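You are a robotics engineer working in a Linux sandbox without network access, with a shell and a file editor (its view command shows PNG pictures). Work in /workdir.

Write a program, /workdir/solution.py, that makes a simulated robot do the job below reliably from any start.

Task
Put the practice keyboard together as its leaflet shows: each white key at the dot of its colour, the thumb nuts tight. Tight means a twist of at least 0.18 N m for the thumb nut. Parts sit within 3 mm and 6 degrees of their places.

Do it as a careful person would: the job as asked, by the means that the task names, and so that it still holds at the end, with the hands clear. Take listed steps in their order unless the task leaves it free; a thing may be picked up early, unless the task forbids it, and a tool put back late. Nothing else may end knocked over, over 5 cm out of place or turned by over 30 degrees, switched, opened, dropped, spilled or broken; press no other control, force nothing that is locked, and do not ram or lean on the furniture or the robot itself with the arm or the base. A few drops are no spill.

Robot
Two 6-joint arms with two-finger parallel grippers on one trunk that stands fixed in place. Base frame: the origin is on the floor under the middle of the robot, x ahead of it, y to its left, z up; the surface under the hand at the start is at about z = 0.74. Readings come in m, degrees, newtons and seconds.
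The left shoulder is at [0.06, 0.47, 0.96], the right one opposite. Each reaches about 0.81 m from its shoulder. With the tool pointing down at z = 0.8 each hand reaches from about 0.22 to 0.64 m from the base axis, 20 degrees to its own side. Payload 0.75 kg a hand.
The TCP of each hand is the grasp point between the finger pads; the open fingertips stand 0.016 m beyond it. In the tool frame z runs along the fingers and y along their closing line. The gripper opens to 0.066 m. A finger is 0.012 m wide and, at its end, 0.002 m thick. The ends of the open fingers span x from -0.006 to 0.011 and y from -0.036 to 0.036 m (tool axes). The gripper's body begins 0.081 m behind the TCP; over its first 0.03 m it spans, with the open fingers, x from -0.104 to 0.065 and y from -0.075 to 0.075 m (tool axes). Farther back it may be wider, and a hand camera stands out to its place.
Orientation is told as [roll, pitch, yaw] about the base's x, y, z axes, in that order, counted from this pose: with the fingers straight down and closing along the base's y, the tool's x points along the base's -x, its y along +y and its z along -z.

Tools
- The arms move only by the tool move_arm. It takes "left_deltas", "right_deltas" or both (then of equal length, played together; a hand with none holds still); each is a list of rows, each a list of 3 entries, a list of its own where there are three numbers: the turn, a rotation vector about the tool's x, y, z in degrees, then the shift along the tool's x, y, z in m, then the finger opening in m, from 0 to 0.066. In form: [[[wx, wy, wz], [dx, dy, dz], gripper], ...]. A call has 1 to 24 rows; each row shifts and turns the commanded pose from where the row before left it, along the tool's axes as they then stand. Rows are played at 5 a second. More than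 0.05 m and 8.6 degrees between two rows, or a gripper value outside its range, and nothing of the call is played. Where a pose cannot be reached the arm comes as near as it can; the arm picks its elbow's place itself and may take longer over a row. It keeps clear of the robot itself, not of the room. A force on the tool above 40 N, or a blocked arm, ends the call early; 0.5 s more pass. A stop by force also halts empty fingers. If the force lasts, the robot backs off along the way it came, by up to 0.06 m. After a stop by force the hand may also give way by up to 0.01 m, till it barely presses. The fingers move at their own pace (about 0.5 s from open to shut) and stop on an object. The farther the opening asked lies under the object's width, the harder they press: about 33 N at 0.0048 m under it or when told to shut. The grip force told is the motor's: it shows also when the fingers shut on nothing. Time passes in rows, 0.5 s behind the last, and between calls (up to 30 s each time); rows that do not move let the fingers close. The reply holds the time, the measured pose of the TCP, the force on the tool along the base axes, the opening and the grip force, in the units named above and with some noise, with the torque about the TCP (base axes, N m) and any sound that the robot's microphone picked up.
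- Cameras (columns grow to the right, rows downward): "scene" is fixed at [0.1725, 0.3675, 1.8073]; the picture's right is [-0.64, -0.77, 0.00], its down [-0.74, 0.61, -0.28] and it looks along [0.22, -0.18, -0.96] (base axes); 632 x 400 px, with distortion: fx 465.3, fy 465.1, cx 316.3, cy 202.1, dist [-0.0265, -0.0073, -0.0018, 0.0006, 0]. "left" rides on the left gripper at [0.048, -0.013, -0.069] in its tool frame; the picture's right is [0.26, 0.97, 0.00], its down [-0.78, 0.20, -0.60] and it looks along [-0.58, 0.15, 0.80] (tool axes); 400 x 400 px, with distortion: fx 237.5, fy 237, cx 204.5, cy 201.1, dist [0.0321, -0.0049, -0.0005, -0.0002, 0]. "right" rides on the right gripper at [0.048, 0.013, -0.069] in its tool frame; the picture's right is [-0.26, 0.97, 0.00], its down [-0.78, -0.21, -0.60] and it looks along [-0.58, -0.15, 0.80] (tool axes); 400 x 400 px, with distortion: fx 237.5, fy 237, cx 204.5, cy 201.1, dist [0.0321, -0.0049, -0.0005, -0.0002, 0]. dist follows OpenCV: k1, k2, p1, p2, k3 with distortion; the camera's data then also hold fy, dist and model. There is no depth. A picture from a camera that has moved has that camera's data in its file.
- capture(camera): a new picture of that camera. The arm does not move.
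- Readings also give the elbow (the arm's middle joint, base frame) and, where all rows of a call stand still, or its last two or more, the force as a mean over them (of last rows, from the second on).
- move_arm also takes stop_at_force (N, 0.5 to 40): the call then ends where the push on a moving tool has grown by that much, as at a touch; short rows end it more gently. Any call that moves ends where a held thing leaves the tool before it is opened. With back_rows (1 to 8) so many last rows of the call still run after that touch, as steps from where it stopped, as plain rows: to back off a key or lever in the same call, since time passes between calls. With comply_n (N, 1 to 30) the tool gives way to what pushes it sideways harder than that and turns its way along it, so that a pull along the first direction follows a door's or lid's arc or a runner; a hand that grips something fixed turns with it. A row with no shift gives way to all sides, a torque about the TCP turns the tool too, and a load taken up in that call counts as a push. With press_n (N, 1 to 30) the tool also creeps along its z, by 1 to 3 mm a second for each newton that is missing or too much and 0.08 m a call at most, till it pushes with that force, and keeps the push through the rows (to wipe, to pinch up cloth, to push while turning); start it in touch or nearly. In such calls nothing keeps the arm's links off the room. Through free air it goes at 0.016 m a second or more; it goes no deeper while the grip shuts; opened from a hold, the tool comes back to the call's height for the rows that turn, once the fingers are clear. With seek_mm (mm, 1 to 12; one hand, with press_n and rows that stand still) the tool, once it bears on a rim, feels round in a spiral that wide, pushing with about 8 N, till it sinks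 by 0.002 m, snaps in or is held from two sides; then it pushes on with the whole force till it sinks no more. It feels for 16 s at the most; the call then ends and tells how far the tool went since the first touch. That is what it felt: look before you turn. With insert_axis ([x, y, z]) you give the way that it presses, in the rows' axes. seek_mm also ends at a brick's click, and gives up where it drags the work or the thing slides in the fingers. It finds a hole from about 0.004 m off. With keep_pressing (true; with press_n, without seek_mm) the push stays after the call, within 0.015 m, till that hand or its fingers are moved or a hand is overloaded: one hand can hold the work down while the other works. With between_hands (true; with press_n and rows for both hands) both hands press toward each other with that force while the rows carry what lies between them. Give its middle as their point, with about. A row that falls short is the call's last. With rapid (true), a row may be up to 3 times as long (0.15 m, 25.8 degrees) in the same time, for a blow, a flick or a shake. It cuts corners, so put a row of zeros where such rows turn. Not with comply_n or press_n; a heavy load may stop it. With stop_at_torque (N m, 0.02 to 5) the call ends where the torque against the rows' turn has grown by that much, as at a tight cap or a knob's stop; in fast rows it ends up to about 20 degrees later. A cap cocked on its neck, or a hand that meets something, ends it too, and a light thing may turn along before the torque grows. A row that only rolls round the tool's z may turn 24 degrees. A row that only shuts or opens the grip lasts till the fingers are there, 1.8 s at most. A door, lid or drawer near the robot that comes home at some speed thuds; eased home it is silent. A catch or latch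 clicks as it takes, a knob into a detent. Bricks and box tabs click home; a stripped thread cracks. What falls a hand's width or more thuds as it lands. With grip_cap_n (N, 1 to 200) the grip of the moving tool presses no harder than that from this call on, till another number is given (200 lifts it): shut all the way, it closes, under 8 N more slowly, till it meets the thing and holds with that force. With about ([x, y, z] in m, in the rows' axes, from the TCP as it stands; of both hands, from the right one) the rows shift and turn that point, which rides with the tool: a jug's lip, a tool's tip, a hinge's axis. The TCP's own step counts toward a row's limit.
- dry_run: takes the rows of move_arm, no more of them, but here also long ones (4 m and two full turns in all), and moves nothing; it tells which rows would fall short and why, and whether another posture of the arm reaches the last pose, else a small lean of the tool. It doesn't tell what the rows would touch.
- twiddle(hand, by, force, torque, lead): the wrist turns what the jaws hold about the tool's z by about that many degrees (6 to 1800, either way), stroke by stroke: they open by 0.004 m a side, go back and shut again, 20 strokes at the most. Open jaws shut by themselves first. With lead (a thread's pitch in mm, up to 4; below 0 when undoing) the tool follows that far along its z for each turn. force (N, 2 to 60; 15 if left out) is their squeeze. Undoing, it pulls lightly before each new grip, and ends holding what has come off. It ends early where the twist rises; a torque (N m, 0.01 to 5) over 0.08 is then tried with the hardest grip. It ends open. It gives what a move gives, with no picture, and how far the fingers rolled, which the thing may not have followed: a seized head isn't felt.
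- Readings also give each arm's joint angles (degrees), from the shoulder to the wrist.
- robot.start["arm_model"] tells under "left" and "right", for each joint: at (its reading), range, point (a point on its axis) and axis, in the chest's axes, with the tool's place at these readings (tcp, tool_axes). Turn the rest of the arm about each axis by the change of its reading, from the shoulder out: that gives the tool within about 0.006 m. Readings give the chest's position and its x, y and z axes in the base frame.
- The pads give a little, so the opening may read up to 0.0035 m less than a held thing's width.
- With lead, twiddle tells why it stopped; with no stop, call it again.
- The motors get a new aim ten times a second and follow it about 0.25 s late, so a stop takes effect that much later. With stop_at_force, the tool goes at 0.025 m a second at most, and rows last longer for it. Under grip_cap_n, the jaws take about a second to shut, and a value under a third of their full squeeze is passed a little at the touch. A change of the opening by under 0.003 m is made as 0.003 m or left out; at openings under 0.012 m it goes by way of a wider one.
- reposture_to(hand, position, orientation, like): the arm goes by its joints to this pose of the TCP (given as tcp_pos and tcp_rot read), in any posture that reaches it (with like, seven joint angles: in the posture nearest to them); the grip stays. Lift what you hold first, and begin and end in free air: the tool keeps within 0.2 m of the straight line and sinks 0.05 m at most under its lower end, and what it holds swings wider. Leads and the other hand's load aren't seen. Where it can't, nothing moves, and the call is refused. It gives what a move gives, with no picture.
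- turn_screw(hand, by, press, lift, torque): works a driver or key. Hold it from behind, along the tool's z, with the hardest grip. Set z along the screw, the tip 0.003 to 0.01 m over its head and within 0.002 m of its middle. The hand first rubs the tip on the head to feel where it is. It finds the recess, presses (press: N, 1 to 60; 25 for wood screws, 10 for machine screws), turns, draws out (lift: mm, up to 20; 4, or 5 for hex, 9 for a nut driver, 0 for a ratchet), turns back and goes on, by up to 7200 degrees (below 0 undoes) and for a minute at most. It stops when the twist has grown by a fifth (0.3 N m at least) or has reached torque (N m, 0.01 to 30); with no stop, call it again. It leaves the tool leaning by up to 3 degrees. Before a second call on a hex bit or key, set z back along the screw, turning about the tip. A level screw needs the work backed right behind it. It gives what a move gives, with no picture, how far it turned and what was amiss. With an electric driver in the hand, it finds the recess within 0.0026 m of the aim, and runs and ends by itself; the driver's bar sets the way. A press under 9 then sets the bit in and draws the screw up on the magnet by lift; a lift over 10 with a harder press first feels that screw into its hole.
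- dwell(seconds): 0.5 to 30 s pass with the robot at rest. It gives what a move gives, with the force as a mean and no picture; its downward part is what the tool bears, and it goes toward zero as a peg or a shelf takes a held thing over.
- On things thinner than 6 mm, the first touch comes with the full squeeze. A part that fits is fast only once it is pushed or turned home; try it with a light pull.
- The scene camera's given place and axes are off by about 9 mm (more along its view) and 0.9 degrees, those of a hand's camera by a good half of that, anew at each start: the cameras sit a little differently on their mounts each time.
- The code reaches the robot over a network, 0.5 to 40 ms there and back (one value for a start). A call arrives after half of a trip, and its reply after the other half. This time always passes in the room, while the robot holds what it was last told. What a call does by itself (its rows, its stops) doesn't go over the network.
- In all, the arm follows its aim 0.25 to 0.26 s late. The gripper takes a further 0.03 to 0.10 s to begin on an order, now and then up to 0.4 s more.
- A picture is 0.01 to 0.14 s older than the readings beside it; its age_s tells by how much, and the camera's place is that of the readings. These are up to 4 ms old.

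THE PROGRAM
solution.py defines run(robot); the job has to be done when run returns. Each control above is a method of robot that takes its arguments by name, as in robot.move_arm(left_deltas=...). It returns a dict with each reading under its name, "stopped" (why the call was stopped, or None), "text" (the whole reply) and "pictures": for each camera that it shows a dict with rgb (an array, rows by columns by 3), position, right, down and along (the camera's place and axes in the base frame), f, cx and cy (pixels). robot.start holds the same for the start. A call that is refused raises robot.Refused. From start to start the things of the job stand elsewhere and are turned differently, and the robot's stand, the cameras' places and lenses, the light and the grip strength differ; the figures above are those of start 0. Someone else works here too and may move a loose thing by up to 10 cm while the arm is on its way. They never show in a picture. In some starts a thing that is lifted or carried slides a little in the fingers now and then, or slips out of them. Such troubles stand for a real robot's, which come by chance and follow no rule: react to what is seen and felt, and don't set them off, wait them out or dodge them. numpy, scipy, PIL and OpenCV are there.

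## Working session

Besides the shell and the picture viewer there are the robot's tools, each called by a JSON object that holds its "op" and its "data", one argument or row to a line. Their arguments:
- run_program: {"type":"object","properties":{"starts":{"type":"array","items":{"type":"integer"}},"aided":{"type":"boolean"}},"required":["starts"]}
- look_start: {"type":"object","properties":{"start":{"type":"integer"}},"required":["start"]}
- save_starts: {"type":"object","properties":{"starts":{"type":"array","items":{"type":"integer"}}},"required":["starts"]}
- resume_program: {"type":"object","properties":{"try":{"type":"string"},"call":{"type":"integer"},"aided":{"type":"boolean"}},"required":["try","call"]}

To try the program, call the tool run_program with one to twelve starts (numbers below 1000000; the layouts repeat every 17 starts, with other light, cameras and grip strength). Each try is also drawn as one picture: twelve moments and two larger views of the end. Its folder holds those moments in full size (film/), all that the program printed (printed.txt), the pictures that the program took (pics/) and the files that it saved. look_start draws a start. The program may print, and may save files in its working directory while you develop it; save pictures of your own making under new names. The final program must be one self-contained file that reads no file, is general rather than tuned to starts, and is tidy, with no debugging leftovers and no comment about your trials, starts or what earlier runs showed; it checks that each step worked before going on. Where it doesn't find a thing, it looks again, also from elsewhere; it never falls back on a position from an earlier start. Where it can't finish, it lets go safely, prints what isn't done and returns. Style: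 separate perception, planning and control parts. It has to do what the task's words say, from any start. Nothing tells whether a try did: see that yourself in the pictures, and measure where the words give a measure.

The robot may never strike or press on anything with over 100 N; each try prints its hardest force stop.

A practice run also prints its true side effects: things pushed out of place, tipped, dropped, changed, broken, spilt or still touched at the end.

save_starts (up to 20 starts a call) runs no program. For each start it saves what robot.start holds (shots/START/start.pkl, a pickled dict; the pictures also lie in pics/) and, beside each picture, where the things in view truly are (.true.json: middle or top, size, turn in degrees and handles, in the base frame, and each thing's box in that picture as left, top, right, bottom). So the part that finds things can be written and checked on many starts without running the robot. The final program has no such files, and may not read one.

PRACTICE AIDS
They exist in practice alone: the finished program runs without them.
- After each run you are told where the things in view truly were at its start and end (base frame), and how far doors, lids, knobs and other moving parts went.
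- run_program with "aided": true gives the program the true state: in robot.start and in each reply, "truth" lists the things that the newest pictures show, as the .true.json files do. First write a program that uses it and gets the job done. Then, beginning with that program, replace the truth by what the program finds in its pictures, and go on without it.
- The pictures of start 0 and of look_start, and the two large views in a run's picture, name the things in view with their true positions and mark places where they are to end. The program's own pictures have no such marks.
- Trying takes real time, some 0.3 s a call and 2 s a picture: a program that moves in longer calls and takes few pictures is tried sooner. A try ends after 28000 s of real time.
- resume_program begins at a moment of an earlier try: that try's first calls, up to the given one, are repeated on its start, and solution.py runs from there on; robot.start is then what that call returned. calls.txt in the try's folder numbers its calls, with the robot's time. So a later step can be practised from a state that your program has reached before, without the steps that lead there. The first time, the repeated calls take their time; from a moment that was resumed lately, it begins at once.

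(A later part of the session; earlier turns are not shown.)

```bash
cd /workdir; cp -r src old/src_ctx15a; for r in 051 052; do echo == $r; grep "HITCH\|STEP\|SHOVE\|stray\|seated \[\|look_at_seats\|!\|CRASH\|END" runs/${r}_start749/trace.txt | cut -c1-150; done
```

```text
== 051
252 394s astray? 1 [('re', 0.35), ('si', 0.02)]
258 409s v2 look_at_seats
258 409s astray? 3 [('do', 0.21), ('re', 0.09), ('si', 0.02)]
258 409s HITCH knocked out si
264 426s stray 0.57 si (441.8 336.3 764.5 | 0.8 5.3 5.4)
270 448s STEP si si left True False 1.1 (77.9 0.0 23.1 | 180.0 -12.0 -0.0)
298 494s seated [[0.63, 0.96]] 0.63 (0.4 -0.2 0.9 | -2.0 0.1 -0.0)
300 497s v24 look_at_seats
300 497s astray? 2 [('re', 0.16), ('mi', 0.5)]
306 506s v25 look_at_seats
306 506s astray? 3 [('re', 0.05), ('mi', 0.19)]
306 506s HITCH knocked out re
312 522s stray 0.62 re (432.5 144.9 817.8 | 2.0 5.2 -1.7)
318 550s STEP re re left True False 1.0 (75.2 0.0 22.5 | 180.0 -24.0 -0.0)
345 597s seated [[0.58, 0.96], [0.58, 1.25], [0.17, 8.8]] 0.58 (0.6 0.1 0.9 | -0.1 -0.1 -0.6)
347 601s v47 look_at_seats
347 601s astray? 2 []
347 601s astray? 0 []
347 601s STEP sharp sharp left True False 3.8 (3.9 0.0 22.4 | 180.0 -35.0 -0.0)
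373 640s seated [[0.78, 0.25]] 0.78 (0.2 -0.0 0.2 | 1.3 -0.4 -0.4)
373 640s astray? 1 []
373 640s astray? 0 []
373 640s STEP sharp sharp right False False 3.2 (105.8 0.0 24.0 | 180.0 -15.0 180.0)
393 675s astray? 0 []
393 675s astray? 0 []
393 675s STEP sharp sharp left True False 1.2 (90.2 0.0 23.5 | 180.0 -24.0 -0.0)
420 724s seated [[0.7, 1.38]] 0.7 (-0.4 -1.3 -0.2 | -2.0 -0.7 0.6)
420 724s astray? 1 []
420 724s astray? 0 []
420 724s END real 408 cpu 98
== 052
277 548s astray? 1 [('re', 0.06), ('mi', 0.32), ('fa', 0.44), ('sol', 0.46), ('sharp', 0.24)]
283 562s v2 look_at_seats
283 562s astray? 3 [('re', 0.08), ('mi', 0.28), ('fa', 0.21), ('sharp', 0.3)]
283 562s HITCH knocked out re
289 578s stray 0.47 re (431.2 132.7 812.8 | 55.0 2.0 11.7)
295 605s stray 0.49 re (431.3 132.6 812.5 | 55.5 2.2 11.6)
295 605s STEP re re left False True -2.5 (143.0 11.5 9.0 | -90.0 0.0 -180.0)
298 632s HITCH fit the re is not where it was
301 637s astray? 1 [('mi', 0.48)]
307 650s stray 0.43 re (431.4 132.9 812.7 | 54.3 2.3 11.6)
313 673s stray 0.39 re (431.0 132.8 812.1 | 53.2 1.9 11.6)
313 673s astray? 1 []
313 673s astray? 0 []
313 673s STEP re re left False True -2.0 (93.0 11.5 9.0 | -90.0 0.0 -180.0)
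343 738s astray? 0 []
343 738s astray? 0 []
343 738s STEP re re left True False 4.0 (124.9 0.0 21.4 | 180.0 -35.0 -0.0)
374 793s seated [[0.6, 0.64]] 0.6 (0.0 -0.2 0.6 | 2.4 -0.2 -0.5)
374 793s astray? 1 []
374 793s astray? 0 []
374 793s STEP sharp sharp right False False 3.2 (105.8 0.0 24.0 | 180.0 -15.0 180.0)
393 825s astray? 0 []
393 825s astray? 0 []
393 825s STEP sharp sharp left True False 1.2 (90.2 0.0 23.5 | 180.0 -24.0 -0.0)
421 874s seated [[0.72, 0.51]] 0.72 (-0.2 -0.4 -0.3 | 1.2 -0.8 -0.3)
421 874s astray? 1 []
421 874s astray? 0 []
421 874s END real 387 cpu 107
```

```bash
cd /workdir && python3 dev/final.py /workdir/solution.py; wc -l solution.py; diff solution.py old/clean_049.py
```

```text
3002 lines
3001 solution.py
971c971
<         glare = tints[:, 0] > np.select([material == MATERIAL["brass"], material == MATERIAL["maple"]], [5.3, 5.42], 9)
---
>         glare = (material == MATERIAL["brass"]) & (tints[:, 0] > 5.3)
1087,1092d1086
< def head_shows(views, part):
<     """Whether some view shows a key's or a sharp's head; the rest of them is too much like any wooden edge."""
<     head = apply(part.pose, np.linspace(part.shape.low[0], part.shape.high[0], 9))
<     return part.kind not in ("key", "sharp") or any(view.shows(view.project(head)).mean() > 0.4 for view in views)
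< 
< 
1117,1119c1111
<     if 0.3 < rating < SURE:
<         rating = rate_along(views, part, others)
<     return rating if part and head_shows(views, part) else 0.0, part
---
>     return rate_along(views, part, others) if 0.3 < rating < SURE else rating, part
1211,1216c1203,1207
< def astray(views, bench, least=0.28):
<     """The fitted parts that some views of the bed should show in their seats, but rate lower; the least seen first."""
<     def presence(part):
<         clear, seen = clearest_views(views, part, 3, least=0.4), Part(part.name, part.pose)
<         freedom = resting([seen], 1.0, 0.8, lift=1.5, tilt=0.5)
<         rating = rate(clear, seen, bench.apart_from(part), (7, 3), freedom) if clear else 1.0
---
> def astray(views, bench):
>     """The fitted parts that some views of the bed should show in their seats, but none does; the least seen first."""
>     def presence(view, part):
>         seen = Part(part.name, part.pose)
>         rating = rate([view], seen, bench.apart_from(part), (7, 3), resting([seen], 1.0, 0.8, lift=1.5, tilt=0.5))
1219,1220c1210,1212
<     ratings = {part: presence(part) for part in bench.fitted}
<     return sorted((part for part in ratings if ratings[part] < least), key=ratings.get)
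---
>     ratings = {part: max((presence(view, part) for view in clearest_views(views, part, 3, least=0.4)), default=1.0)
>                for part in bench.fitted}
>     return sorted((part for part in ratings if ratings[part] < 0.3), key=ratings.get)
1235,1237c1227,1228
< # Maple and brass look white where they face the light.
< SPINES = {"key": (9, [(("white",), (0, 44)), (("maple", "white"), (44, 210))]),
<           "sharp": (9, [(("black",), (0, 58)), (("maple", "white"), (58, 164))]),
---
> SPINES = {"key": (9, [(("white",), (0, 44)), (("white", "maple"), (44, 105)), (("maple",), (105, 210))]),
>           "sharp": (9, [(("black",), (0, 58)), (("maple",), (58, 164))]),
2337,2339c2328,2331
<     def look_at_seats(self, place, count, distance):
<         """Views of a place on the bed, each set by the bed and what is fitted on it."""
<         views = self.look_over(place, count, distance)
---
>     def knocked_out(self):
>         """The part that is missing from its seat in a new overview, and also from three more sides; or None."""
>         suspects, self.overview = astray([self.overview] if self.overview else [], self.bench), None
>         views = self.look_over(suspects[0].middle, 3, 240) if suspects else []
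2342,2350d2333
<         return views
< 
<     def knocked_out(self):
<         """After a new overview: the fitted part that it doesn't show in its seat, nor do three more views; or None."""
<         views, self.overview = [self.overview] if self.overview else [], None
<         hidden = [part.middle for part in self.bench.fitted if views and not clearest_views(views, part, 1, least=0.4)]
<         views += self.look_at_seats(np.mean(hidden, 0), 1, 270) if hidden else []
<         suspects = astray(views, self.bench, least=0.4)
<         views = self.look_at_seats(suspects[0].middle, 3, 240) if suspects else []
```

```bash
cd /workdir && cp solution.py old/clean_053.py
```

```text
(no output)
```

{"op": "run_program", "data": {
  "starts": [756,757,758,759,760,761,762,763,764,765,766,767]
}}

```text
start 756: the program ran to its end; ended at 1830 s after 951 calls; force stops 0; side effects: none; picture: runs/053_start756/film.png
truly, at the start (base frame, m): key bed middle [0.437, 0.025, 0.791], turned -90.0 degrees; do key middle [0.445, 0.352, 0.758], turned -90.0 degrees; re key middle [0.446, 0.223, 0.758], turned -90.0 degrees; mi key middle [0.444, 0.438, 0.758], turned -90.0 degrees; fa key middle [0.446, 0.18, 0.758], turned -90.0 degrees; sol key middle [0.445, 0.309, 0.758], turned -90.0 degrees; la key middle [0.445, 0.395, 0.758], turned -90.0 degrees; si key middle [0.446, 0.266, 0.758], turned -90.0 degrees; sharp key middle [0.461, -0.127, 0.763], turned -90.0 degrees; sharp key middle [0.452, -0.161, 0.763], turned -89.0 degrees; sharp key middle [0.462, -0.205, 0.763], turned -90.0 degrees; sharp key middle [0.462, -0.244, 0.763], turned -90.0 degrees; sharp key middle [0.463, -0.283, 0.763], turned -90.0 degrees; cheek block middle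 [0.47, -0.33, 0.767], turned 82.0 degrees; cheek block middle [0.519, -0.392, 0.767], turned 90.0 degrees; key stop rail middle [0.218, 0.097, 0.756], turned -99.0 degrees
truly, at the end (base frame, m): key bed middle [0.437, 0.026, 0.791], turned -90.0 degrees; do key middle [0.448, 0.097, 0.785], turned -90.0 degrees; re key middle [0.447, 0.074, 0.785], turned -90.0 degrees; mi key middle [0.447, 0.05, 0.785], turned -90.0 degrees; fa key middle [0.447, 0.027, 0.785], turned -90.0 degrees; sol key middle [0.447, 0.003, 0.785], turned -90.0 degrees; la key middle [0.448, -0.02, 0.785], turned -90.0 degrees; si key middle [0.448, -0.044, 0.785], turned -90.0 degrees; sharp key middle [0.471, -0.009, 0.79], turned -90.0 degrees; sharp key middle [0.47, 0.018, 0.79], turned -90.0 degrees; sharp key middle [0.47, 0.088, 0.79], turned -90.0 degrees; sharp key middle [0.47, 0.059, 0.79], turned -89.0 degrees; sharp key middle [0.47, -0.036, 0.79], turned -90.0 degrees; cheek block middle [0.447, 0.124, 0.784], turned -90.0 degrees; cheek block middle [0.447, -0.072, 0.784], turned -90.0 degrees; key stop rail middle [0.487, 0.027, 0.81], turned -90.0 degrees
Hitch: the sharp has slipped.
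A nut holds against 0.34 N m, and is seen 0.3 mm from its place.
Hitch: the nut has slipped.
A nut holds against 0.40 N m, and is seen 1.3 mm from its place.
The keyboard is put together, and both nuts are tight.

start 757: the program ran to its end; ended at 1642 s after 905 calls; force stops 0; side effects: none; picture: runs/053_start757/film.png
truly, at the start (base frame, m): key bed middle [0.428, -0.013, 0.791], turned -88.0 degrees; do key middle [0.429, 0.314, 0.758], turned -88.0 degrees; re key middle [0.433, 0.185, 0.758], turned -88.0 degrees; mi key middle [0.441, 0.402, 0.758], turned -89.0 degrees; fa key middle [0.434, 0.142, 0.758], turned -88.0 degrees; sol key middle [0.431, 0.271, 0.758], turned -88.0 degrees; la key middle [0.428, 0.357, 0.758], turned -88.0 degrees; si key middle [0.432, 0.228, 0.758], turned -88.0 degrees; sharp key middle [0.456, -0.164, 0.763], turned -88.0 degrees; sharp key middle [0.457, -0.203, 0.763], turned -88.0 degrees; sharp key middle [0.433, -0.242, 0.763], turned -86.0 degrees; sharp key middle [0.459, -0.281, 0.763], turned -88.0 degrees; sharp key middle [0.46, -0.32, 0.763], turned -88.0 degrees; cheek block middle [0.448, -0.369, 0.767], turned -88.0 degrees; cheek block middle [0.45, -0.422, 0.767], turned -88.0 degrees; key stop rail middle [0.25, 0.235, 0.757], turned 103.0 degrees
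truly, at the end (base frame, m): key bed middle [0.428, -0.013, 0.791], turned -88.0 degrees; do key middle [0.436, 0.058, 0.785], turned -88.0 degrees; re key middle [0.437, 0.034, 0.785], turned -89.0 degrees; mi key middle [0.437, 0.011, 0.785], turned -88.0 degrees; fa key middle [0.438, -0.012, 0.785], turned -89.0 degrees; sol key middle [0.439, -0.036, 0.785], turned -89.0 degrees; la key middle [0.44, -0.059, 0.785], turned -89.0 degrees; si key middle [0.441, -0.083, 0.785], turned -88.0 degrees; sharp key middle [0.464, -0.074, 0.79], turned -89.0 degrees; sharp key middle [0.462, -0.02, 0.79], turned -89.0 degrees; sharp key middle [0.463, -0.047, 0.79], turned -88.0 degrees; sharp key middle [0.459, 0.021, 0.79], turned -88.0 degrees; sharp key middle [0.46, 0.049, 0.79], turned -88.0 degrees; cheek block middle [0.441, -0.111, 0.784], turned -88.0 degrees; cheek block middle [0.435, 0.084, 0.784], turned -89.0 degrees; key stop rail middle [0.478, -0.011, 0.81], turned -88.0 degrees
Hitch: the left arm did not get through.
Hitch: the sol has slipped.
A nut holds against 0.39 N m, and is seen 0.2 mm from its place.
A nut holds against 0.39 N m, and is seen 0.8 mm from its place.
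The keyboard is put together, and both nuts are tight.

start 758: the program ran to its end; ended at 1663 s after 911 calls; force stops 0; side effects: none; picture: runs/053_start758/film.png
truly, at the start (base frame, m): key bed middle [0.415, 0.013, 0.791], turned -90.0 degrees; do key middle [0.425, 0.34, 0.758], turned -90.0 degrees; re key middle [0.425, 0.211, 0.758], turned -90.0 degrees; mi key middle [0.432, 0.429, 0.758], turned 95.0 degrees; fa key middle [0.425, 0.168, 0.758], turned -90.0 degrees; sol key middle [0.425, 0.297, 0.758], turned -90.0 degrees; la key middle [0.425, 0.383, 0.758], turned -90.0 degrees; si key middle [0.425, 0.254, 0.758], turned -90.0 degrees; sharp key middle [0.438, -0.139, 0.763], turned -90.0 degrees; sharp key middle [0.438, -0.178, 0.763], turned -90.0 degrees; sharp key middle [0.438, -0.217, 0.763], turned -90.0 degrees; sharp key middle [0.438, -0.256, 0.763], turned -90.0 degrees; sharp key middle [0.47, -0.308, 0.763], turned 92.0 degrees; cheek block middle [0.425, -0.343, 0.767], turned -90.0 degrees; cheek block middle [0.425, -0.396, 0.767], turned -90.0 degrees; key stop rail middle [0.25, 0.293, 0.757], turned -90.0 degrees
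truly, at the end (base frame, m): key bed middle [0.415, 0.015, 0.791], turned -89.0 degrees; do key middle [0.424, 0.086, 0.785], turned -90.0 degrees; re key middle [0.424, 0.063, 0.785], turned -90.0 degrees; mi key middle [0.424, 0.039, 0.785], turned -90.0 degrees; fa key middle [0.424, 0.016, 0.785], turned -90.0 degrees; sol key middle [0.425, -0.008, 0.785], turned -90.0 degrees; la key middle [0.427, -0.032, 0.785], turned -90.0 degrees; si key middle [0.425, -0.055, 0.785], turned -89.0 degrees; sharp key middle [0.449, -0.019, 0.79], turned -90.0 degrees; sharp key middle [0.449, 0.007, 0.79], turned -90.0 degrees; sharp key middle [0.448, 0.048, 0.79], turned -89.0 degrees; sharp key middle [0.447, 0.076, 0.79], turned -90.0 degrees; sharp key middle [0.45, -0.047, 0.79], turned -90.0 degrees; cheek block middle [0.426, -0.082, 0.784], turned -89.0 degrees; cheek block middle [0.424, 0.113, 0.784], turned -89.0 degrees; key stop rail middle [0.465, 0.016, 0.81], turned -89.0 degrees
Hitch: the left arm did not get through.
A nut holds against 0.30 N m, and is seen 1.0 mm from its place.
A nut holds against 0.26 N m, and is seen 1.9 mm from its place.
The keyboard is put together, and both nuts are tight.

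start 759: the program ran to its end; ended at 1787 s after 948 calls; force stops 0; side effects: none; picture: runs/053_start759/film.png
truly, at the start (base frame, m): key bed middle [0.435, 0.044, 0.791], turned -90.0 degrees; do key middle [0.442, 0.371, 0.758], turned -90.0 degrees; re key middle [0.443, 0.242, 0.758], turned -90.0 degrees; mi key middle [0.559, 0.509, 0.751], turned -91.0 degrees; fa key middle [0.444, 0.199, 0.758], turned -90.0 degrees; sol key middle [0.443, 0.328, 0.758], turned -90.0 degrees; la key middle [0.442, 0.414, 0.758], turned -90.0 degrees; si key middle [0.443, 0.285, 0.758], turned -90.0 degrees; sharp key middle [0.459, -0.108, 0.763], turned -90.0 degrees; sharp key middle [0.459, -0.147, 0.763], turned -90.0 degrees; sharp key middle [0.459, -0.186, 0.763], turned -90.0 degrees; sharp key middle [0.46, -0.225, 0.763], turned -90.0 degrees; sharp key middle [0.46, -0.264, 0.763], turned -90.0 degrees; cheek block middle [0.311, -0.293, 0.767], turned 180.0 degrees; cheek block middle [0.536, -0.376, 0.767], turned -95.0 degrees; key stop rail middle [0.268, 0.322, 0.757], turned -90.0 degrees
truly, at the end (base frame, m): key bed middle [0.436, 0.043, 0.791], turned -89.0 degrees; do key middle [0.445, 0.114, 0.785], turned -89.0 degrees; re key middle [0.445, 0.09, 0.785], turned -89.0 degrees; mi key middle [0.446, 0.067, 0.785], turned -89.0 degrees; fa key middle [0.446, 0.044, 0.785], turned -89.0 degrees; sol key middle [0.447, 0.02, 0.785], turned -89.0 degrees; la key middle [0.447, -0.003, 0.785], turned -89.0 degrees; si key middle [0.447, -0.027, 0.785], turned -89.0 degrees; sharp key middle [0.471, -0.018, 0.79], turned -89.0 degrees; sharp key middle [0.469, 0.009, 0.79], turned -89.0 degrees; sharp key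 middle [0.469, 0.077, 0.79], turned -90.0 degrees; sharp key middle [0.468, 0.105, 0.79], turned -89.0 degrees; sharp key middle [0.47, 0.036, 0.79], turned -89.0 degrees; cheek block middle [0.444, 0.141, 0.784], turned -89.0 degrees; cheek block middle [0.447, -0.055, 0.784], turned -89.0 degrees; key stop rail middle [0.486, 0.044, 0.81], turned -89.0 degrees
Hitch: the re is not where it was.
Hitch: the sharp has slipped.
A nut holds against 0.29 N m, and is seen 0.7 mm from its place.
Hitch: the nut has slipped.
A nut holds against 0.44 N m, and is seen 1.4 mm from its place.
The keyboard is put together, and both nuts are tight.

start 760: the program ran to its end; ended at 1677 s after 923 calls; force stops 0; side effects: none; picture: runs/053_start760/film.png
truly, at the start (base frame, m): key bed middle [0.421, 0.036, 0.791], turned -90.0 degrees; do key middle [0.429, 0.363, 0.758], turned -90.0 degrees; re key middle [0.43, 0.234, 0.758], turned -90.0 degrees; mi key middle [0.429, 0.449, 0.758], turned -90.0 degrees; fa key middle [0.431, 0.191, 0.758], turned -90.0 degrees; sol key middle [0.43, 0.32, 0.758], turned -90.0 degrees; la key middle [0.429, 0.406, 0.758], turned -90.0 degrees; si key middle [0.43, 0.277, 0.758], turned -90.0 degrees; sharp key middle [0.445, -0.116, 0.763], turned -90.0 degrees; sharp key middle [0.446, -0.155, 0.763], turned -90.0 degrees; sharp key middle [0.501, -0.186, 0.763], turned -86.0 degrees; sharp key middle [0.446, -0.233, 0.763], turned -90.0 degrees; sharp key middle [0.446, -0.272, 0.763], turned -90.0 degrees; cheek block middle [0.434, -0.32, 0.767], turned -90.0 degrees; cheek block middle [0.498, -0.366, 0.767], turned 87.0 degrees; key stop rail middle [0.255, 0.315, 0.757], turned -90.0 degrees
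truly, at the end (base frame, m): key bed middle [0.423, 0.033, 0.791], turned -90.0 degrees; do key middle [0.433, 0.104, 0.785], turned -90.0 degrees; re key middle [0.433, 0.081, 0.785], turned -90.0 degrees; mi key middle [0.433, 0.057, 0.785], turned -90.0 degrees; fa key middle [0.432, 0.034, 0.785], turned -90.0 degrees; sol key middle [0.433, 0.01, 0.785], turned -90.0 degrees; la key middle [0.433, -0.013, 0.785], turned -90.0 degrees; si key middle [0.433, -0.037, 0.785], turned -90.0 degrees; sharp key middle [0.455, -0.029, 0.79], turned -90.0 degrees; sharp key middle [0.456, 0.025, 0.79], turned -90.0 degrees; sharp key middle [0.456, -0.002, 0.79], turned -90.0 degrees; sharp key middle [0.456, 0.095, 0.79], turned -90.0 degrees; sharp key middle [0.456, 0.066, 0.79], turned -90.0 degrees; cheek block middle [0.433, 0.131, 0.784], turned -90.0 degrees; cheek block middle [0.433, -0.065, 0.784], turned -90.0 degrees; key stop rail middle [0.473, 0.034, 0.81], turned 90.0 degrees
Hitch: the rail does not go down.
A nut holds against 0.33 N m, and is seen 0.8 mm from its place.
A nut holds against 0.31 N m, and is seen 1.4 mm from its place.
The keyboard is put together, and both nuts are tight.

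start 761: the program ran to its end; ended at 2580 s after 1335 calls; force stops 0; side effects: none; picture: runs/053_start761/film.png
truly, at the start (base frame, m): key bed middle [0.486, 0.07, 0.791], turned -89.0 degrees; do key middle [0.49, 0.397, 0.758], turned -89.0 degrees; re key middle [0.492, 0.268, 0.758], turned -89.0 degrees; mi key middle [0.488, 0.483, 0.758], turned -89.0 degrees; fa key middle [0.493, 0.225, 0.758], turned -89.0 degrees; sol key middle [0.491, 0.354, 0.758], turned -89.0 degrees; la key middle [0.489, 0.44, 0.758], turned -89.0 degrees; si key middle [0.491, 0.311, 0.758], turned -89.0 degrees; sharp key middle [0.512, -0.082, 0.763], turned -89.0 degrees; sharp key middle [0.517, -0.11, 0.763], turned 91.0 degrees; sharp key middle [0.513, -0.16, 0.763], turned -89.0 degrees; sharp key middle [0.514, -0.199, 0.763], turned -89.0 degrees; sharp key middle [0.515, -0.238, 0.763], turned -89.0 degrees; cheek block middle [0.503, -0.286, 0.767], turned -89.0 degrees; cheek block middle [0.504, -0.339, 0.767], turned -89.0 degrees; key stop rail middle [0.28, 0.332, 0.757], turned 107.0 degrees
truly, at the end (base frame, m): key bed middle [0.487, 0.069, 0.791], turned -89.0 degrees; do key middle [0.496, 0.14, 0.785], turned -89.0 degrees; re key middle [0.496, 0.116, 0.785], turned -89.0 degrees; mi key middle [0.497, 0.093, 0.785], turned -89.0 degrees; fa key middle [0.499, 0.07, 0.785], turned -89.0 degrees; sol key middle [0.498, 0.046, 0.785], turned -90.0 degrees; la key middle [0.499, 0.022, 0.785], turned -88.0 degrees; si key middle [0.5, -0.001, 0.785], turned -88.0 degrees; sharp key middle [0.34, 0.38, 0.763], turned -178.0 degrees; sharp key middle [0.521, 0.062, 0.79], turned -89.0 degrees; sharp key middle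 [0.544, 0.044, 0.801], turned 91.0 degrees; sharp key middle [0.519, 0.131, 0.79], turned -89.0 degrees; sharp key middle [0.52, 0.103, 0.79], turned -89.0 degrees; cheek block middle [0.504, -0.286, 0.767], turned -89.0 degrees; cheek block middle [0.505, -0.339, 0.767], turned -89.0 degrees; key stop rail middle [0.281, 0.332, 0.757], turned 107.0 degrees
Hitch: the sharp is not in its seat.
Hitch: the sharp does not find its pin.
Hitch: the sharp does not find its pin.
Hitch: the sharp does not find its pin.
Hitch: the sharp does not find its pin.
Hitch: the sharp does not find its pin.
Hitch: the sharp does not go down.
Hitch: the sharp does not go down.
Hitch: the sharp does not go down.
Hitch: the sharp does not go down.
Hitch: the sharp does not go down.
Hitch: the sharp does not find its pin.
Hitch: the sharp does not go down.
Hitch: the sharp does not go down.
Hitch: the sharp does not find its pin.
Not done: fit the sharp, fit the sharp, fit the cheek, fit the cheek, fit the rail, fit the nut, fit the nut.

start 762: the program ran to its end; ended at 2133 s after 1068 calls; force stops 0; side effects: none; picture: runs/053_start762/film.png
truly, at the start (base frame, m): key bed middle [0.49, 0.012, 0.791], turned -88.0 degrees; do key middle [0.489, 0.339, 0.758], turned -88.0 degrees; re key middle [0.493, 0.21, 0.758], turned -88.0 degrees; mi key middle [0.486, 0.425, 0.758], turned -88.0 degrees; fa key middle [0.495, 0.167, 0.758], turned -88.0 degrees; sol key middle [0.49, 0.296, 0.758], turned -88.0 degrees; la key middle [0.487, 0.382, 0.758], turned -88.0 degrees; si key middle [0.492, 0.253, 0.758], turned -88.0 degrees; sharp key middle [0.518, -0.14, 0.763], turned -88.0 degrees; sharp key middle [0.52, -0.179, 0.763], turned -88.0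 degrees; sharp key middle [0.471, -0.215, 0.763], turned -88.0 degrees; sharp key middle [0.522, -0.256, 0.763], turned -88.0 degrees; sharp key middle [0.524, -0.295, 0.763], turned -88.0 degrees; cheek block middle [0.512, -0.344, 0.767], turned -88.0 degrees; cheek block middle [0.514, -0.397, 0.767], turned -88.0 degrees; key stop rail middle [0.292, 0.326, 0.757], turned 72.0 degrees
truly, at the end (base frame, m): key bed middle [0.493, 0.013, 0.791], turned -88.0 degrees; do key middle [0.5, 0.084, 0.785], turned -88.0 degrees; re key middle [0.501, 0.06, 0.785], turned -88.0 degrees; mi key middle [0.501, 0.037, 0.785], turned -88.0 degrees; fa key middle [0.502, 0.013, 0.785], turned -87.0 degrees; sol key middle [0.504, -0.01, 0.785], turned -88.0 degrees; la key middle [0.505, -0.034, 0.785], turned -88.0 degrees; si key middle [0.505, -0.057, 0.785], turned -88.0 degrees; sharp key middle [0.527, -0.021, 0.79], turned -88.0 degrees; sharp key middle [0.526, 0.006, 0.79], turned -88.0 degrees; sharp key middle [0.525, 0.075, 0.79], turned -88.0 degrees; sharp key middle [0.528, -0.048, 0.79], turned -87.0 degrees; sharp key middle [0.526, 0.047, 0.79], turned -88.0 degrees; cheek block middle [0.5, 0.111, 0.784], turned -88.0 degrees; cheek block middle [0.507, -0.084, 0.784], turned -87.0 degrees; key stop rail middle [0.543, 0.015, 0.81], turned 92.0 degrees
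A nut holds against 0.48 N m, and is seen 0.2 mm from its place.
Hitch: the right arm did not get through.
A nut holds against 0.40 N m, and is seen 1.8 mm from its place.
The keyboard is put together, and both nuts are tight.

start 763: the program ran to its end; ended at 2061 s after 1053 calls; force stops 0; side effects: none; picture: runs/053_start763/film.png
truly, at the start (base frame, m): key bed middle [0.483, 0.158, 0.791], turned -90.0 degrees; do key middle [0.491, 0.485, 0.758], turned -90.0 degrees; re key middle [0.492, 0.356, 0.758], turned -90.0 degrees; mi key middle [0.491, 0.571, 0.758], turned -90.0 degrees; fa key middle [0.492, 0.313, 0.758], turned -90.0 degrees; sol key middle [0.492, 0.442, 0.758], turned -90.0 degrees; la key middle [0.491, 0.528, 0.758], turned -90.0 degrees; si key middle [0.492, 0.399, 0.758], turned -90.0 degrees; sharp key middle [0.507, 0.006, 0.763], turned -90.0 degrees; sharp key middle [0.507, -0.033, 0.763], turned -90.0 degrees; sharp key middle [0.507, -0.072, 0.763], turned -90.0 degrees; sharp key middle [0.508, -0.111, 0.763], turned -90.0 degrees; sharp key middle [0.508, -0.15, 0.763], turned -90.0 degrees; cheek block middle [0.495, -0.198, 0.767], turned -90.0 degrees; cheek block middle [0.497, -0.264, 0.767], turned -79.0 degrees; key stop rail middle [0.317, 0.534, 0.757], turned 101.0 degrees
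truly, at the end (base frame, m): key bed middle [0.484, 0.158, 0.791], turned -88.0 degrees; do key middle [0.491, 0.229, 0.785], turned -88.0 degrees; re key middle [0.492, 0.206, 0.785], turned -88.0 degrees; mi key middle [0.493, 0.182, 0.785], turned -88.0 degrees; fa key middle [0.494, 0.159, 0.785], turned -88.0 degrees; sol key middle [0.494, 0.135, 0.785], turned -88.0 degrees; la key middle [0.495, 0.112, 0.785], turned -88.0 degrees; si key middle [0.495, 0.088, 0.785], turned -88.0 degrees; sharp key middle [0.514, 0.22, 0.79], turned -88.0 degrees; sharp key middle [0.515, 0.192, 0.79], turned -88.0 degrees; sharp key middle [0.518, 0.097, 0.79], turned -88.0 degrees; sharp key middle [0.518, 0.124, 0.79], turned -88.0 degrees; sharp key middle [0.516, 0.151, 0.79], turned -88.0 degrees; cheek block middle [0.491, 0.257, 0.784], turned -88.0 degrees; cheek block middle [0.497, 0.061, 0.784], turned -88.0 degrees; key stop rail middle [0.535, 0.159, 0.81], turned -88.0 degrees
Hitch: the fa does not go down.
Hitch: the sharp has slipped.
Hitch: the cheek has slipped.
Hitch: the cheek has slipped.
A nut holds against 0.38 N m, and is seen 1.1 mm from its place.
A nut holds against 0.47 N m, and is seen 1.6 mm from its place.
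The keyboard is put together, and both nuts are tight.

start 764: the program ran to its end; ended at 1606 s after 914 calls; force stops 0; side effects: none; picture: runs/053_start764/film.png
truly, at the start (base frame, m): key bed middle [0.452, 0.005, 0.791], turned -91.0 degrees; do key middle [0.467, 0.332, 0.758], turned -91.0 degrees; re key middle [0.465, 0.203, 0.758], turned -91.0 degrees; mi key middle [0.468, 0.418, 0.758], turned -91.0 degrees; fa key middle [0.464, 0.16, 0.758], turned -91.0 degrees; sol key middle [0.466, 0.289, 0.758], turned -91.0 degrees; la key middle [0.467, 0.375, 0.758], turned -91.0 degrees; si key middle [0.465, 0.246, 0.758], turned -91.0 degrees; sharp key middle [0.499, -0.148, 0.763], turned -90.0 degrees; sharp key middle [0.472, -0.186, 0.763], turned -91.0 degrees; sharp key middle [0.471, -0.225, 0.763], turned -91.0 degrees; sharp key middle [0.47, -0.264, 0.763], turned -91.0 degrees; sharp key middle [0.47, -0.303, 0.763], turned -91.0 degrees; cheek block middle [0.456, -0.351, 0.767], turned -91.0 degrees; cheek block middle [0.455, -0.404, 0.767], turned -91.0 degrees; key stop rail middle [0.305, 0.338, 0.757], turned 100.0 degrees
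truly, at the end (base frame, m): key bed middle [0.445, 0.0, 0.791], turned -93.0 degrees; do key middle [0.458, 0.069, 0.785], turned -93.0 degrees; re key middle [0.456, 0.046, 0.785], turned -93.0 degrees; mi key middle [0.456, 0.023, 0.785], turned -93.0 degrees; fa key middle [0.454, -0.001, 0.785], turned -93.0 degrees; sol key middle [0.452, -0.024, 0.785], turned -93.0 degrees; la key middle [0.452, -0.047, 0.785], turned -93.0 degrees; si key middle [0.451, -0.071, 0.785], turned -93.0 degrees; sharp key middle [0.474, -0.064, 0.79], turned -93.0 degrees; sharp key middle [0.475, -0.037, 0.79], turned -93.0 degrees; sharp key middle [0.48, 0.059, 0.79], turned -93.0 degrees; sharp key middle [0.477, -0.01, 0.79], turned -93.0 degrees; sharp key middle [0.479, 0.031, 0.79], turned -92.0 degrees; cheek block middle [0.45, -0.099, 0.784], turned -93.0 degrees; cheek block middle [0.459, 0.097, 0.784], turned -93.0 degrees; key stop rail middle [0.494, -0.002, 0.81], turned 87.0 degrees
A nut holds against 0.48 N m, and is seen 0.7 mm from its place.
A nut holds against 0.39 N m, and is seen 1.4 mm from its place.
The keyboard is put together, and both nuts are tight.

start 765: the program ran to its end; ended at 1769 s after 1017 calls; force stops 0; side effects: none; picture: runs/053_start765/film.png
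truly, at the start (base frame, m): key bed middle [0.427, 0.189, 0.791], turned -90.0 degrees; do key middle [0.436, 0.516, 0.758], turned -90.0 degrees; re key middle [0.436, 0.387, 0.758], turned -90.0 degrees; mi key middle [0.435, 0.602, 0.758], turned -90.0 degrees; fa key middle [0.436, 0.344, 0.758], turned -90.0 degrees; sol key middle [0.436, 0.473, 0.758], turned -90.0 degrees; la key middle [0.436, 0.559, 0.758], turned -90.0 degrees; si key middle [0.436, 0.43, 0.758], turned -90.0 degrees; sharp key middle [0.451, 0.037, 0.763], turned -90.0 degrees; sharp key middle [0.451, -0.002, 0.763], turned -90.0 degrees; sharp key middle [0.451, -0.041, 0.763], turned -90.0 degrees; sharp key middle [0.522, -0.08, 0.763], turned -81.0 degrees; sharp key middle [0.451, -0.119, 0.763], turned -90.0 degrees; cheek block middle [0.438, -0.167, 0.767], turned -90.0 degrees; cheek block middle [0.317, -0.216, 0.767], turned -90.0 degrees; key stop rail middle [0.237, 0.36, 0.757], turned 86.0 degrees
truly, at the end (base frame, m): key bed middle [0.429, 0.187, 0.791], turned -91.0 degrees; do key middle [0.439, 0.257, 0.785], turned -91.0 degrees; re key middle [0.438, 0.234, 0.785], turned -91.0 degrees; mi key middle [0.438, 0.21, 0.785], turned -91.0 degrees; fa key middle [0.438, 0.187, 0.785], turned -91.0 degrees; sol key middle [0.438, 0.163, 0.785], turned -91.0 degrees; la key middle [0.438, 0.14, 0.785], turned -91.0 degrees; si key middle [0.437, 0.116, 0.785], turned -91.0 degrees; sharp key middle [0.462, 0.247, 0.79], turned -91.0 degrees; sharp key middle [0.462, 0.219, 0.79], turned -91.0 degrees; sharp key middle [0.46, 0.178, 0.79], turned -91.0 degrees; sharp key middle [0.461, 0.124, 0.79], turned -91.0 degrees; sharp key middle [0.462, 0.151, 0.79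], turned -91.0 degrees; cheek block middle [0.436, 0.089, 0.784], turned -91.0 degrees; cheek block middle [0.44, 0.284, 0.784], turned -91.0 degrees; key stop rail middle [0.478, 0.186, 0.81], turned 89.0 degrees
Hitch: the nut does not go down tight.
A nut holds against 0.25 N m, and is seen 0.5 mm from its place.
A nut holds against 0.23 N m, and is seen 1.8 mm from its place.
The keyboard is put together, and both nuts are tight.

start 766: the program ran to its end; ended at 1883 s after 982 calls; force stops 0; side effects: none; picture: runs/053_start766/film.png
truly, at the start (base frame, m): key bed middle [0.43, 0.1, 0.791], turned -90.0 degrees; do key middle [0.44, 0.427, 0.758], turned -90.0 degrees; re key middle [0.44, 0.298, 0.758], turned -90.0 degrees; mi key middle [0.481, 0.516, 0.758], turned 84.0 degrees; fa key middle [0.44, 0.255, 0.758], turned -90.0 degrees; sol key middle [0.44, 0.384, 0.758], turned -90.0 degrees; la key middle [0.44, 0.47, 0.758], turned -90.0 degrees; si key middle [0.44, 0.341, 0.758], turned -90.0 degrees; sharp key middle [0.515, -0.052, 0.763], turned -97.0 degrees; sharp key middle [0.453, -0.091, 0.763], turned -90.0 degrees; sharp key middle [0.489, -0.133, 0.763], turned 84.0 degrees; sharp key middle [0.453, -0.169, 0.763], turned -90.0 degrees; sharp key middle [0.453, -0.208, 0.763], turned -90.0 degrees; cheek block middle [0.44, -0.256, 0.767], turned -90.0 degrees; cheek block middle [0.311, -0.32, 0.767], turned -94.0 degrees; key stop rail middle [0.265, 0.239, 0.757], turned -94.0 degrees
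truly, at the end (base frame, m): key bed middle [0.434, 0.104, 0.791], turned -89.0 degrees; do key middle [0.443, 0.175, 0.785], turned -89.0 degrees; re key middle [0.444, 0.151, 0.785], turned -89.0 degrees; mi key middle [0.443, 0.128, 0.785], turned -89.0 degrees; fa key middle [0.445, 0.105, 0.785], turned -89.0 degrees; sol key middle [0.445, 0.081, 0.785], turned -89.0 degrees; la key middle [0.445, 0.058, 0.785], turned -89.0 degrees; si key middle [0.446, 0.034, 0.785], turned -89.0 degrees; sharp key middle [0.466, 0.166, 0.79], turned -89.0 degrees; sharp key middle [0.468, 0.07, 0.79], turned -89.0 degrees; sharp key middle [0.469, 0.043, 0.79], turned -89.0 degrees; sharp key middle [0.468, 0.097, 0.79], turned -89.0 degrees; sharp key middle [0.467, 0.138, 0.79], turned -89.0 degrees; cheek block middle [0.446, 0.006, 0.784], turned -89.0 degrees; cheek block middle [0.442, 0.202, 0.784], turned -89.0 degrees; key stop rail middle [0.485, 0.105, 0.81], turned -89.0 degrees
Hitch: the cheek has slipped.
A nut holds against 0.48 N m, and is seen 1.2 mm from its place.
Hitch: the nut has slipped.
A nut holds against 0.43 N m, and is seen 1.5 mm from its place.
The keyboard is put together, and both nuts are tight.

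start 767: the program ran to its end; ended at 2396 s after 1246 calls; force stops 0; side effects: none; picture: runs/053_start767/film.png
truly, at the start (base frame, m): key bed middle [0.531, 0.067, 0.791], turned -88.0 degrees; do key middle [0.53, 0.395, 0.758], turned -88.0 degrees; re key middle [0.535, 0.266, 0.758], turned -88.0 degrees; mi key middle [0.596, 0.495, 0.758], turned -99.0 degrees; fa key middle [0.536, 0.223, 0.758], turned -88.0 degrees; sol key middle [0.532, 0.352, 0.758], turned -88.0 degrees; la key middle [0.529, 0.438, 0.758], turned -88.0 degrees; si key middle [0.533, 0.309, 0.758], turned -88.0 degrees; sharp key middle [0.599, -0.085, 0.763], turned 93.0 degrees; sharp key middle [0.56, -0.123, 0.763], turned -88.0 degrees; sharp key middle [0.562, -0.162, 0.763], turned -88.0 degrees; sharp key middle [0.553, -0.192, 0.763], turned 95.0 degrees; sharp key middle [0.564, -0.24, 0.763], turned -88.0 degrees; cheek block middle [0.553, -0.288, 0.767], turned -88.0 degrees; cheek block middle [0.555, -0.341, 0.767], turned -88.0 degrees; key stop rail middle [0.32, 0.289, 0.757], turned -84.0 degrees
truly, at the end (base frame, m): key bed middle [0.531, 0.067, 0.791], turned -87.0 degrees; do key middle [0.538, 0.138, 0.785], turned -87.0 degrees; re key middle [0.538, 0.115, 0.785], turned -87.0 degrees; mi key middle [0.539, 0.091, 0.785], turned -88.0 degrees; fa key middle [0.54, 0.068, 0.785], turned -88.0 degrees; sol key middle [0.541, 0.044, 0.785], turned -88.0 degrees; la key middle [0.543, 0.021, 0.785], turned -88.0 degrees; si key middle [0.544, -0.003, 0.785], turned -88.0 degrees; sharp key middle [0.565, 0.007, 0.79], turned -87.0 degrees; sharp key middle [0.564, 0.034, 0.79], turned -88.0 degrees; sharp key middle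 [0.564, 0.06, 0.79], turned -88.0 degrees; sharp key middle [0.56, 0.13, 0.79], turned -87.0 degrees; sharp key middle [0.562, 0.101, 0.79], turned -87.0 degrees; cheek block middle [0.544, -0.031, 0.784], turned -87.0 degrees; cheek block middle [0.537, 0.165, 0.784], turned -88.0 degrees; key stop rail middle [0.581, 0.069, 0.81], turned -88.0 degrees
A nut holds against 0.29 N m, and is seen 1.4 mm from its place.
Hitch: the nut does not find its pin.
A nut holds against 0.34 N m, and is seen 2.8 mm from its place.
The keyboard is put together, and both nuts are tight.
```

```bash
cd /workdir; cat dev/pc.py; cat runs/053_start761/printed.txt | head -5; grep -c capture runs/053_start761/calls.txt; ls runs/053_start761/pics | wc -l
```

```text
"""pc.py RUN cols zoom first_call last_call [step]: sheet of a run's pictures by CALL number -> pics/p.png"""
import cv2,sys,glob,re,numpy as np
run,cols,z,a,b=sys.argv[1],int(sys.argv[2]),float(sys.argv[3]),int(sys.argv[4]),int(sys.argv[5]);st=int(sys.argv[6]) if len(sys.argv)>6 else 1
caps=[(int(l.split()[0]),float(l.split()[1])) for l in open('/workdir/runs/%s/calls.txt'%run) if 'capture' in l]
fs=sorted((f for f in glob.glob('/workdir/runs/%s/pics/*.png'%run) if not f.split('/')[-1].startswith('000')),key=lambda f:int(f.split('/')[-1].split('_')[0]))
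print(len(caps),len(fs));ims=[]
for (c,t),f in [(x,f) for x,f in zip(caps,fs) if a<=x[0]<=b][::st]:
    im=cv2.resize(cv2.imread(f),None,fx=z,fy=z,interpolation=cv2.INTER_AREA if z<1 else cv2.INTER_CUBIC)
    cv2.putText(im,'%d %s %ds'%(c,f.split('_')[-1][0],t),(4,16),0,.5,(0,255,255),2);ims.append(im)
ims+=[ims[0]*0]*(-len(ims)%cols)
cv2.imwrite('/workdir/pics/p.png',np.vstack([np.hstack(ims[i:i+cols]) for i in range(0,len(ims),cols)]))
Hitch: the sharp is not in its seat.
Hitch: the sharp does not find its pin.
Hitch: the sharp does not find its pin.
Hitch: the sharp does not find its pin.
Hitch: the sharp does not find its pin.
442
890
```

View /workdir/runs/053_start761/film.png

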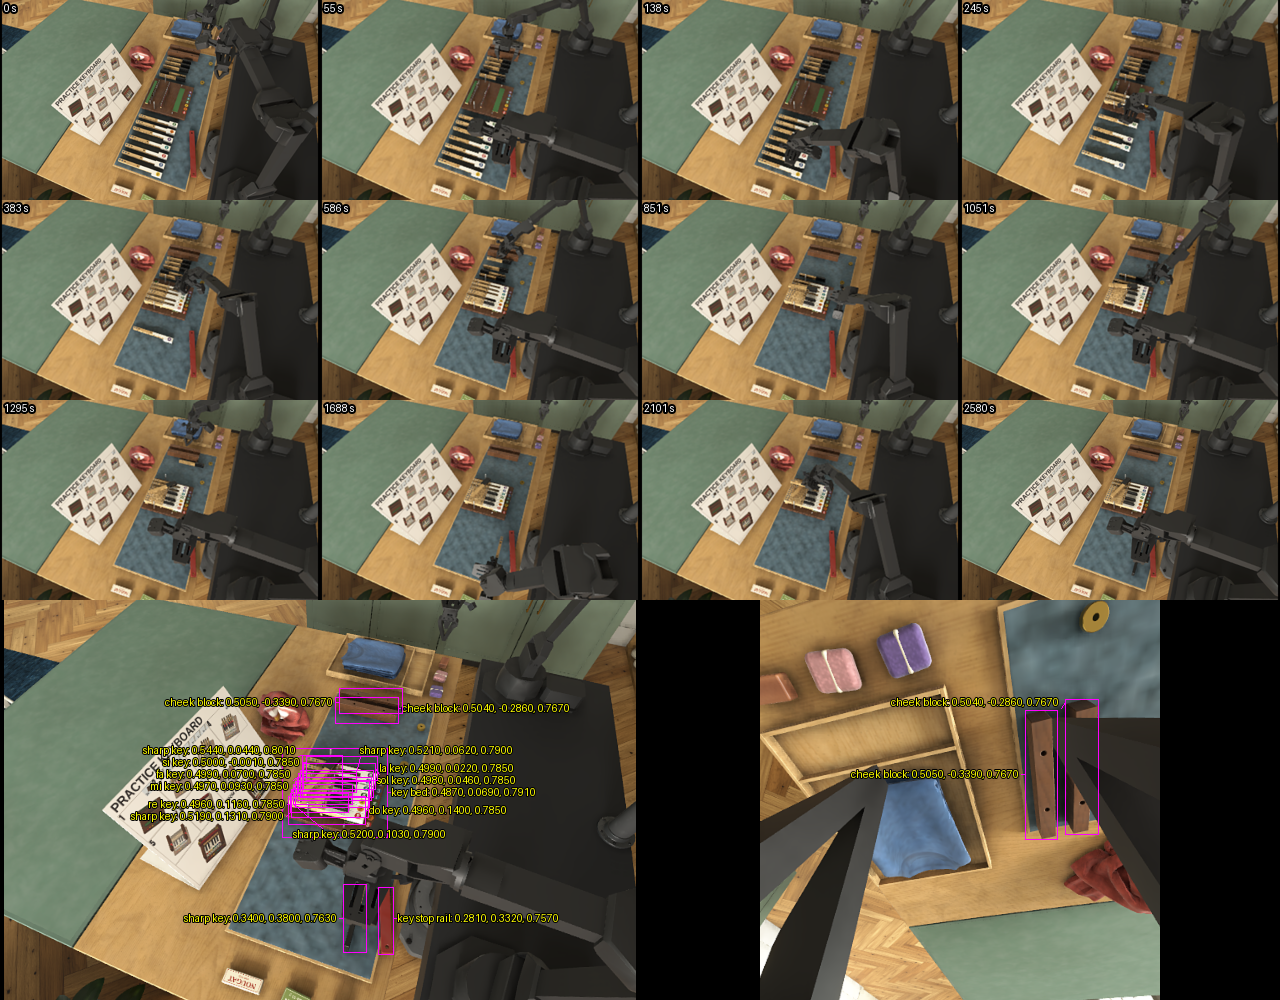

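```bash
cd /workdir && awk '$2>1040 && $2<1400 && /capture/ {printf "%s:%s ",$1,$2}' runs/053_start761/calls.txt; python3 dev/pc.py 053_start761 6 0.55 590 700
```

```text
586:1045.6 591:1050.7 593:1052.7 595:1055.3 597:1059.8 601:1069.1 602:1069.3 603:1069.5 604:1069.6 605:1069.7 606:1069.8 607:1070.0 608:1070.1 609:1070.2 610:1070.3 611:1070.5 616:1084.2 620:1096.2 628:1107.5 630:1109.8 632:1112.2 634:1117.1 639:1122.2 641:1124.2 643:1127.8 645:1133.0 649:1142.4 650:1142.9 651:1143.5 652:1144.0 653:1144.6 654:1145.1 655:1145.6 656:1146.1 657:1146.7 658:1147.2 659:1147.8 664:1161.9 668:1174.1 676:1185.8 678:1188.2 680:1190.8 683:1201.8 685:1204.7 687:1207.7 691:1230.2 696:1235.7 698:1237.6 700:1241.6 702:1246.0 706:1255.1 707:1255.3 708:1255.4 709:1255.5 710:1255.7 711:1255.8 712:1255.9 713:1256.0 714:1256.1 715:1256.3 716:1256.4 721:1270.1 725:1282.0 733:1293.0 735:1295.3 737:1297.7 740:1306.9 745:1312.2 747:1314.2 749:1318.5 758:1336.0 763:1341.6 765:1343.5 769:1355.2 771:1360.2 775:1369.3 777:1371.5 781:1381.0 783:1382.7 787:1391.9 789:1395.1 442 442
```

View /workdir/pics/p.png

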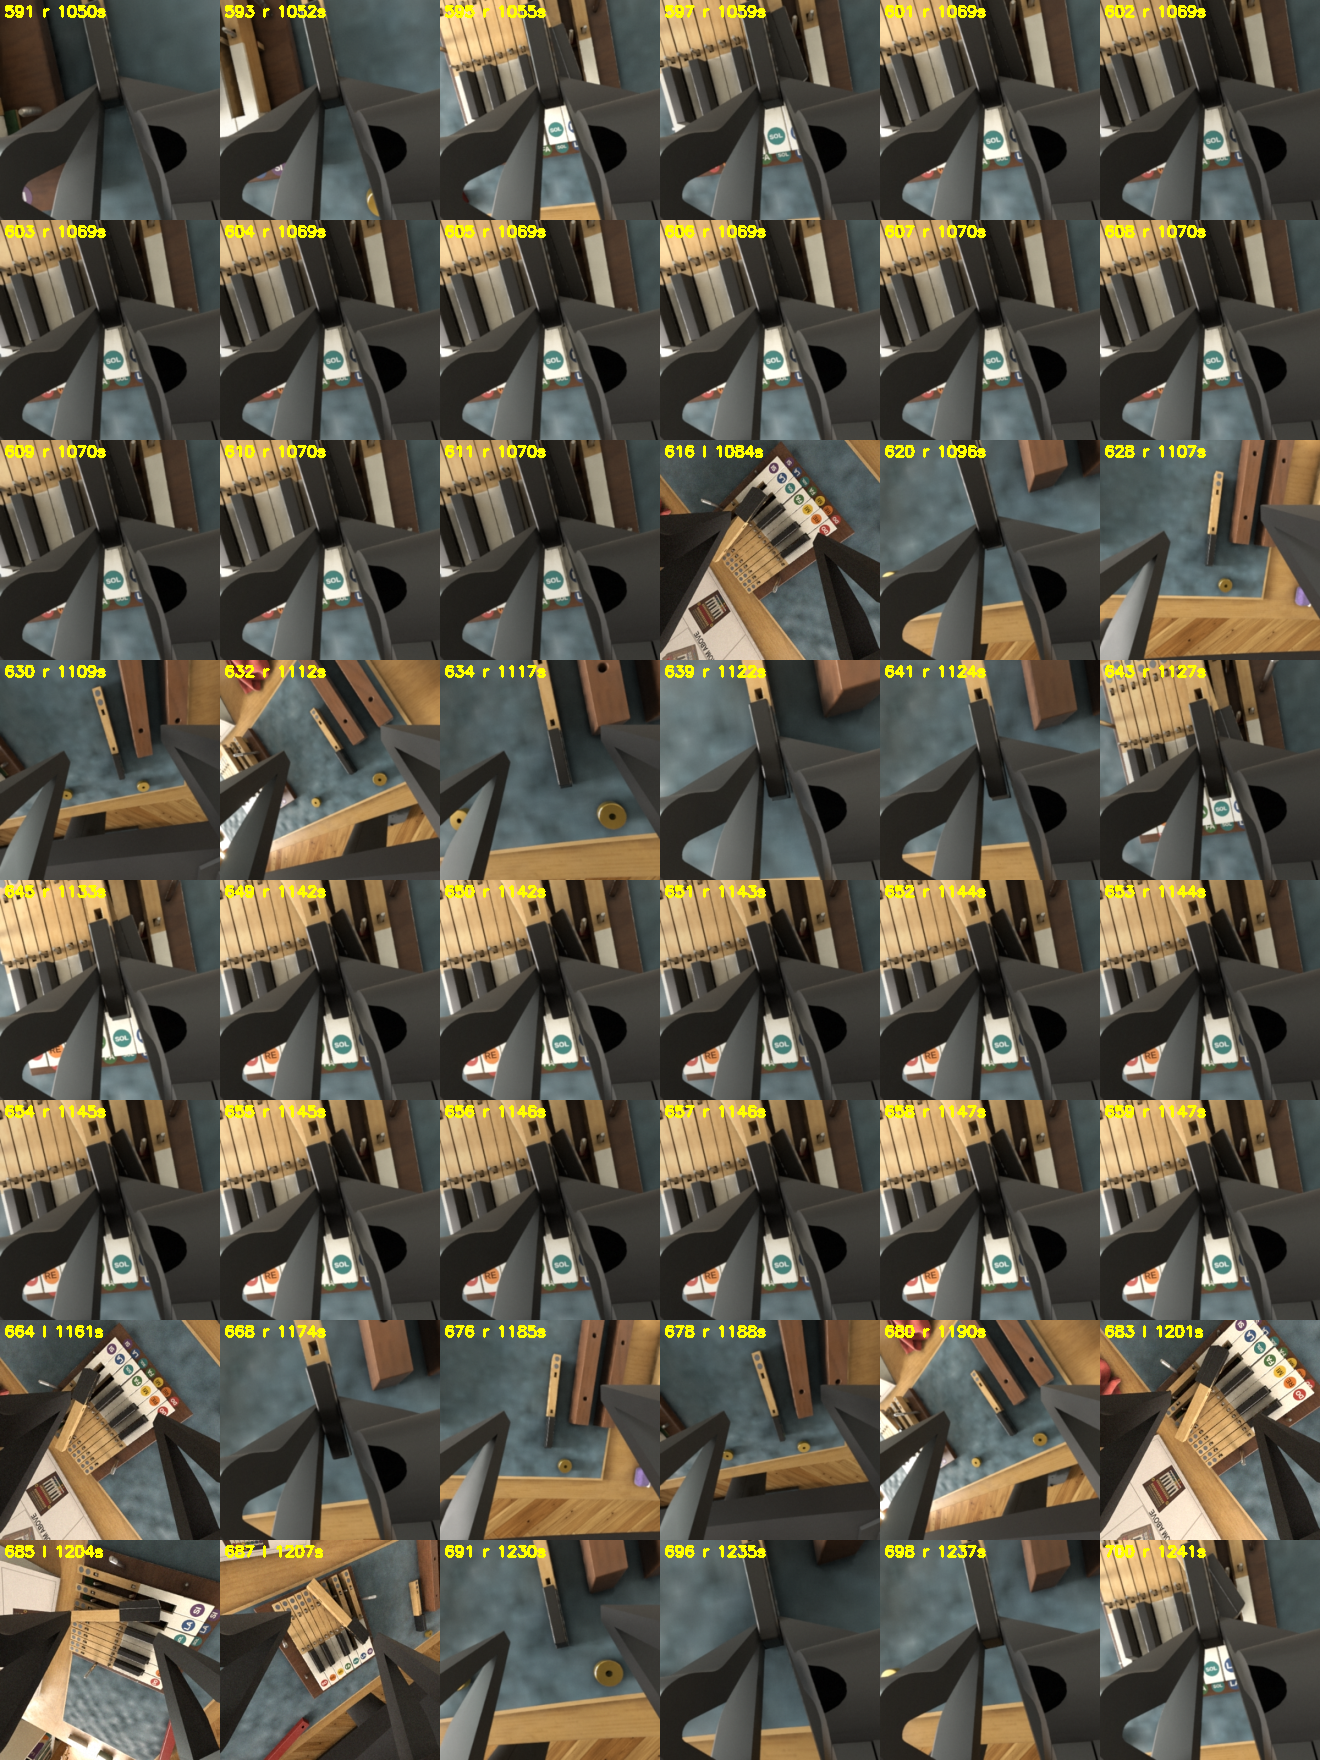

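```bash
cd /workdir && awk '$2>880 && $2<1050 && /capture/ {printf "%s:%s ",$1,$2}' runs/053_start761/calls.txt; python3 dev/pc.py 053_start761 5 0.7 520 590
```

```text
505:888.0 507:889.2 511:898.8 513:900.1 517:909.2 519:910.5 523:919.6 525:920.6 529:929.8 534:944.5 537:960.9 549:976.8 551:979.6 553:981.8 555:985.0 560:990.4 562:992.3 565:1002.6 567:1006.8 571:1016.0 573:1021.7 579:1028.3 581:1030.3 586:1045.6 442 442
```

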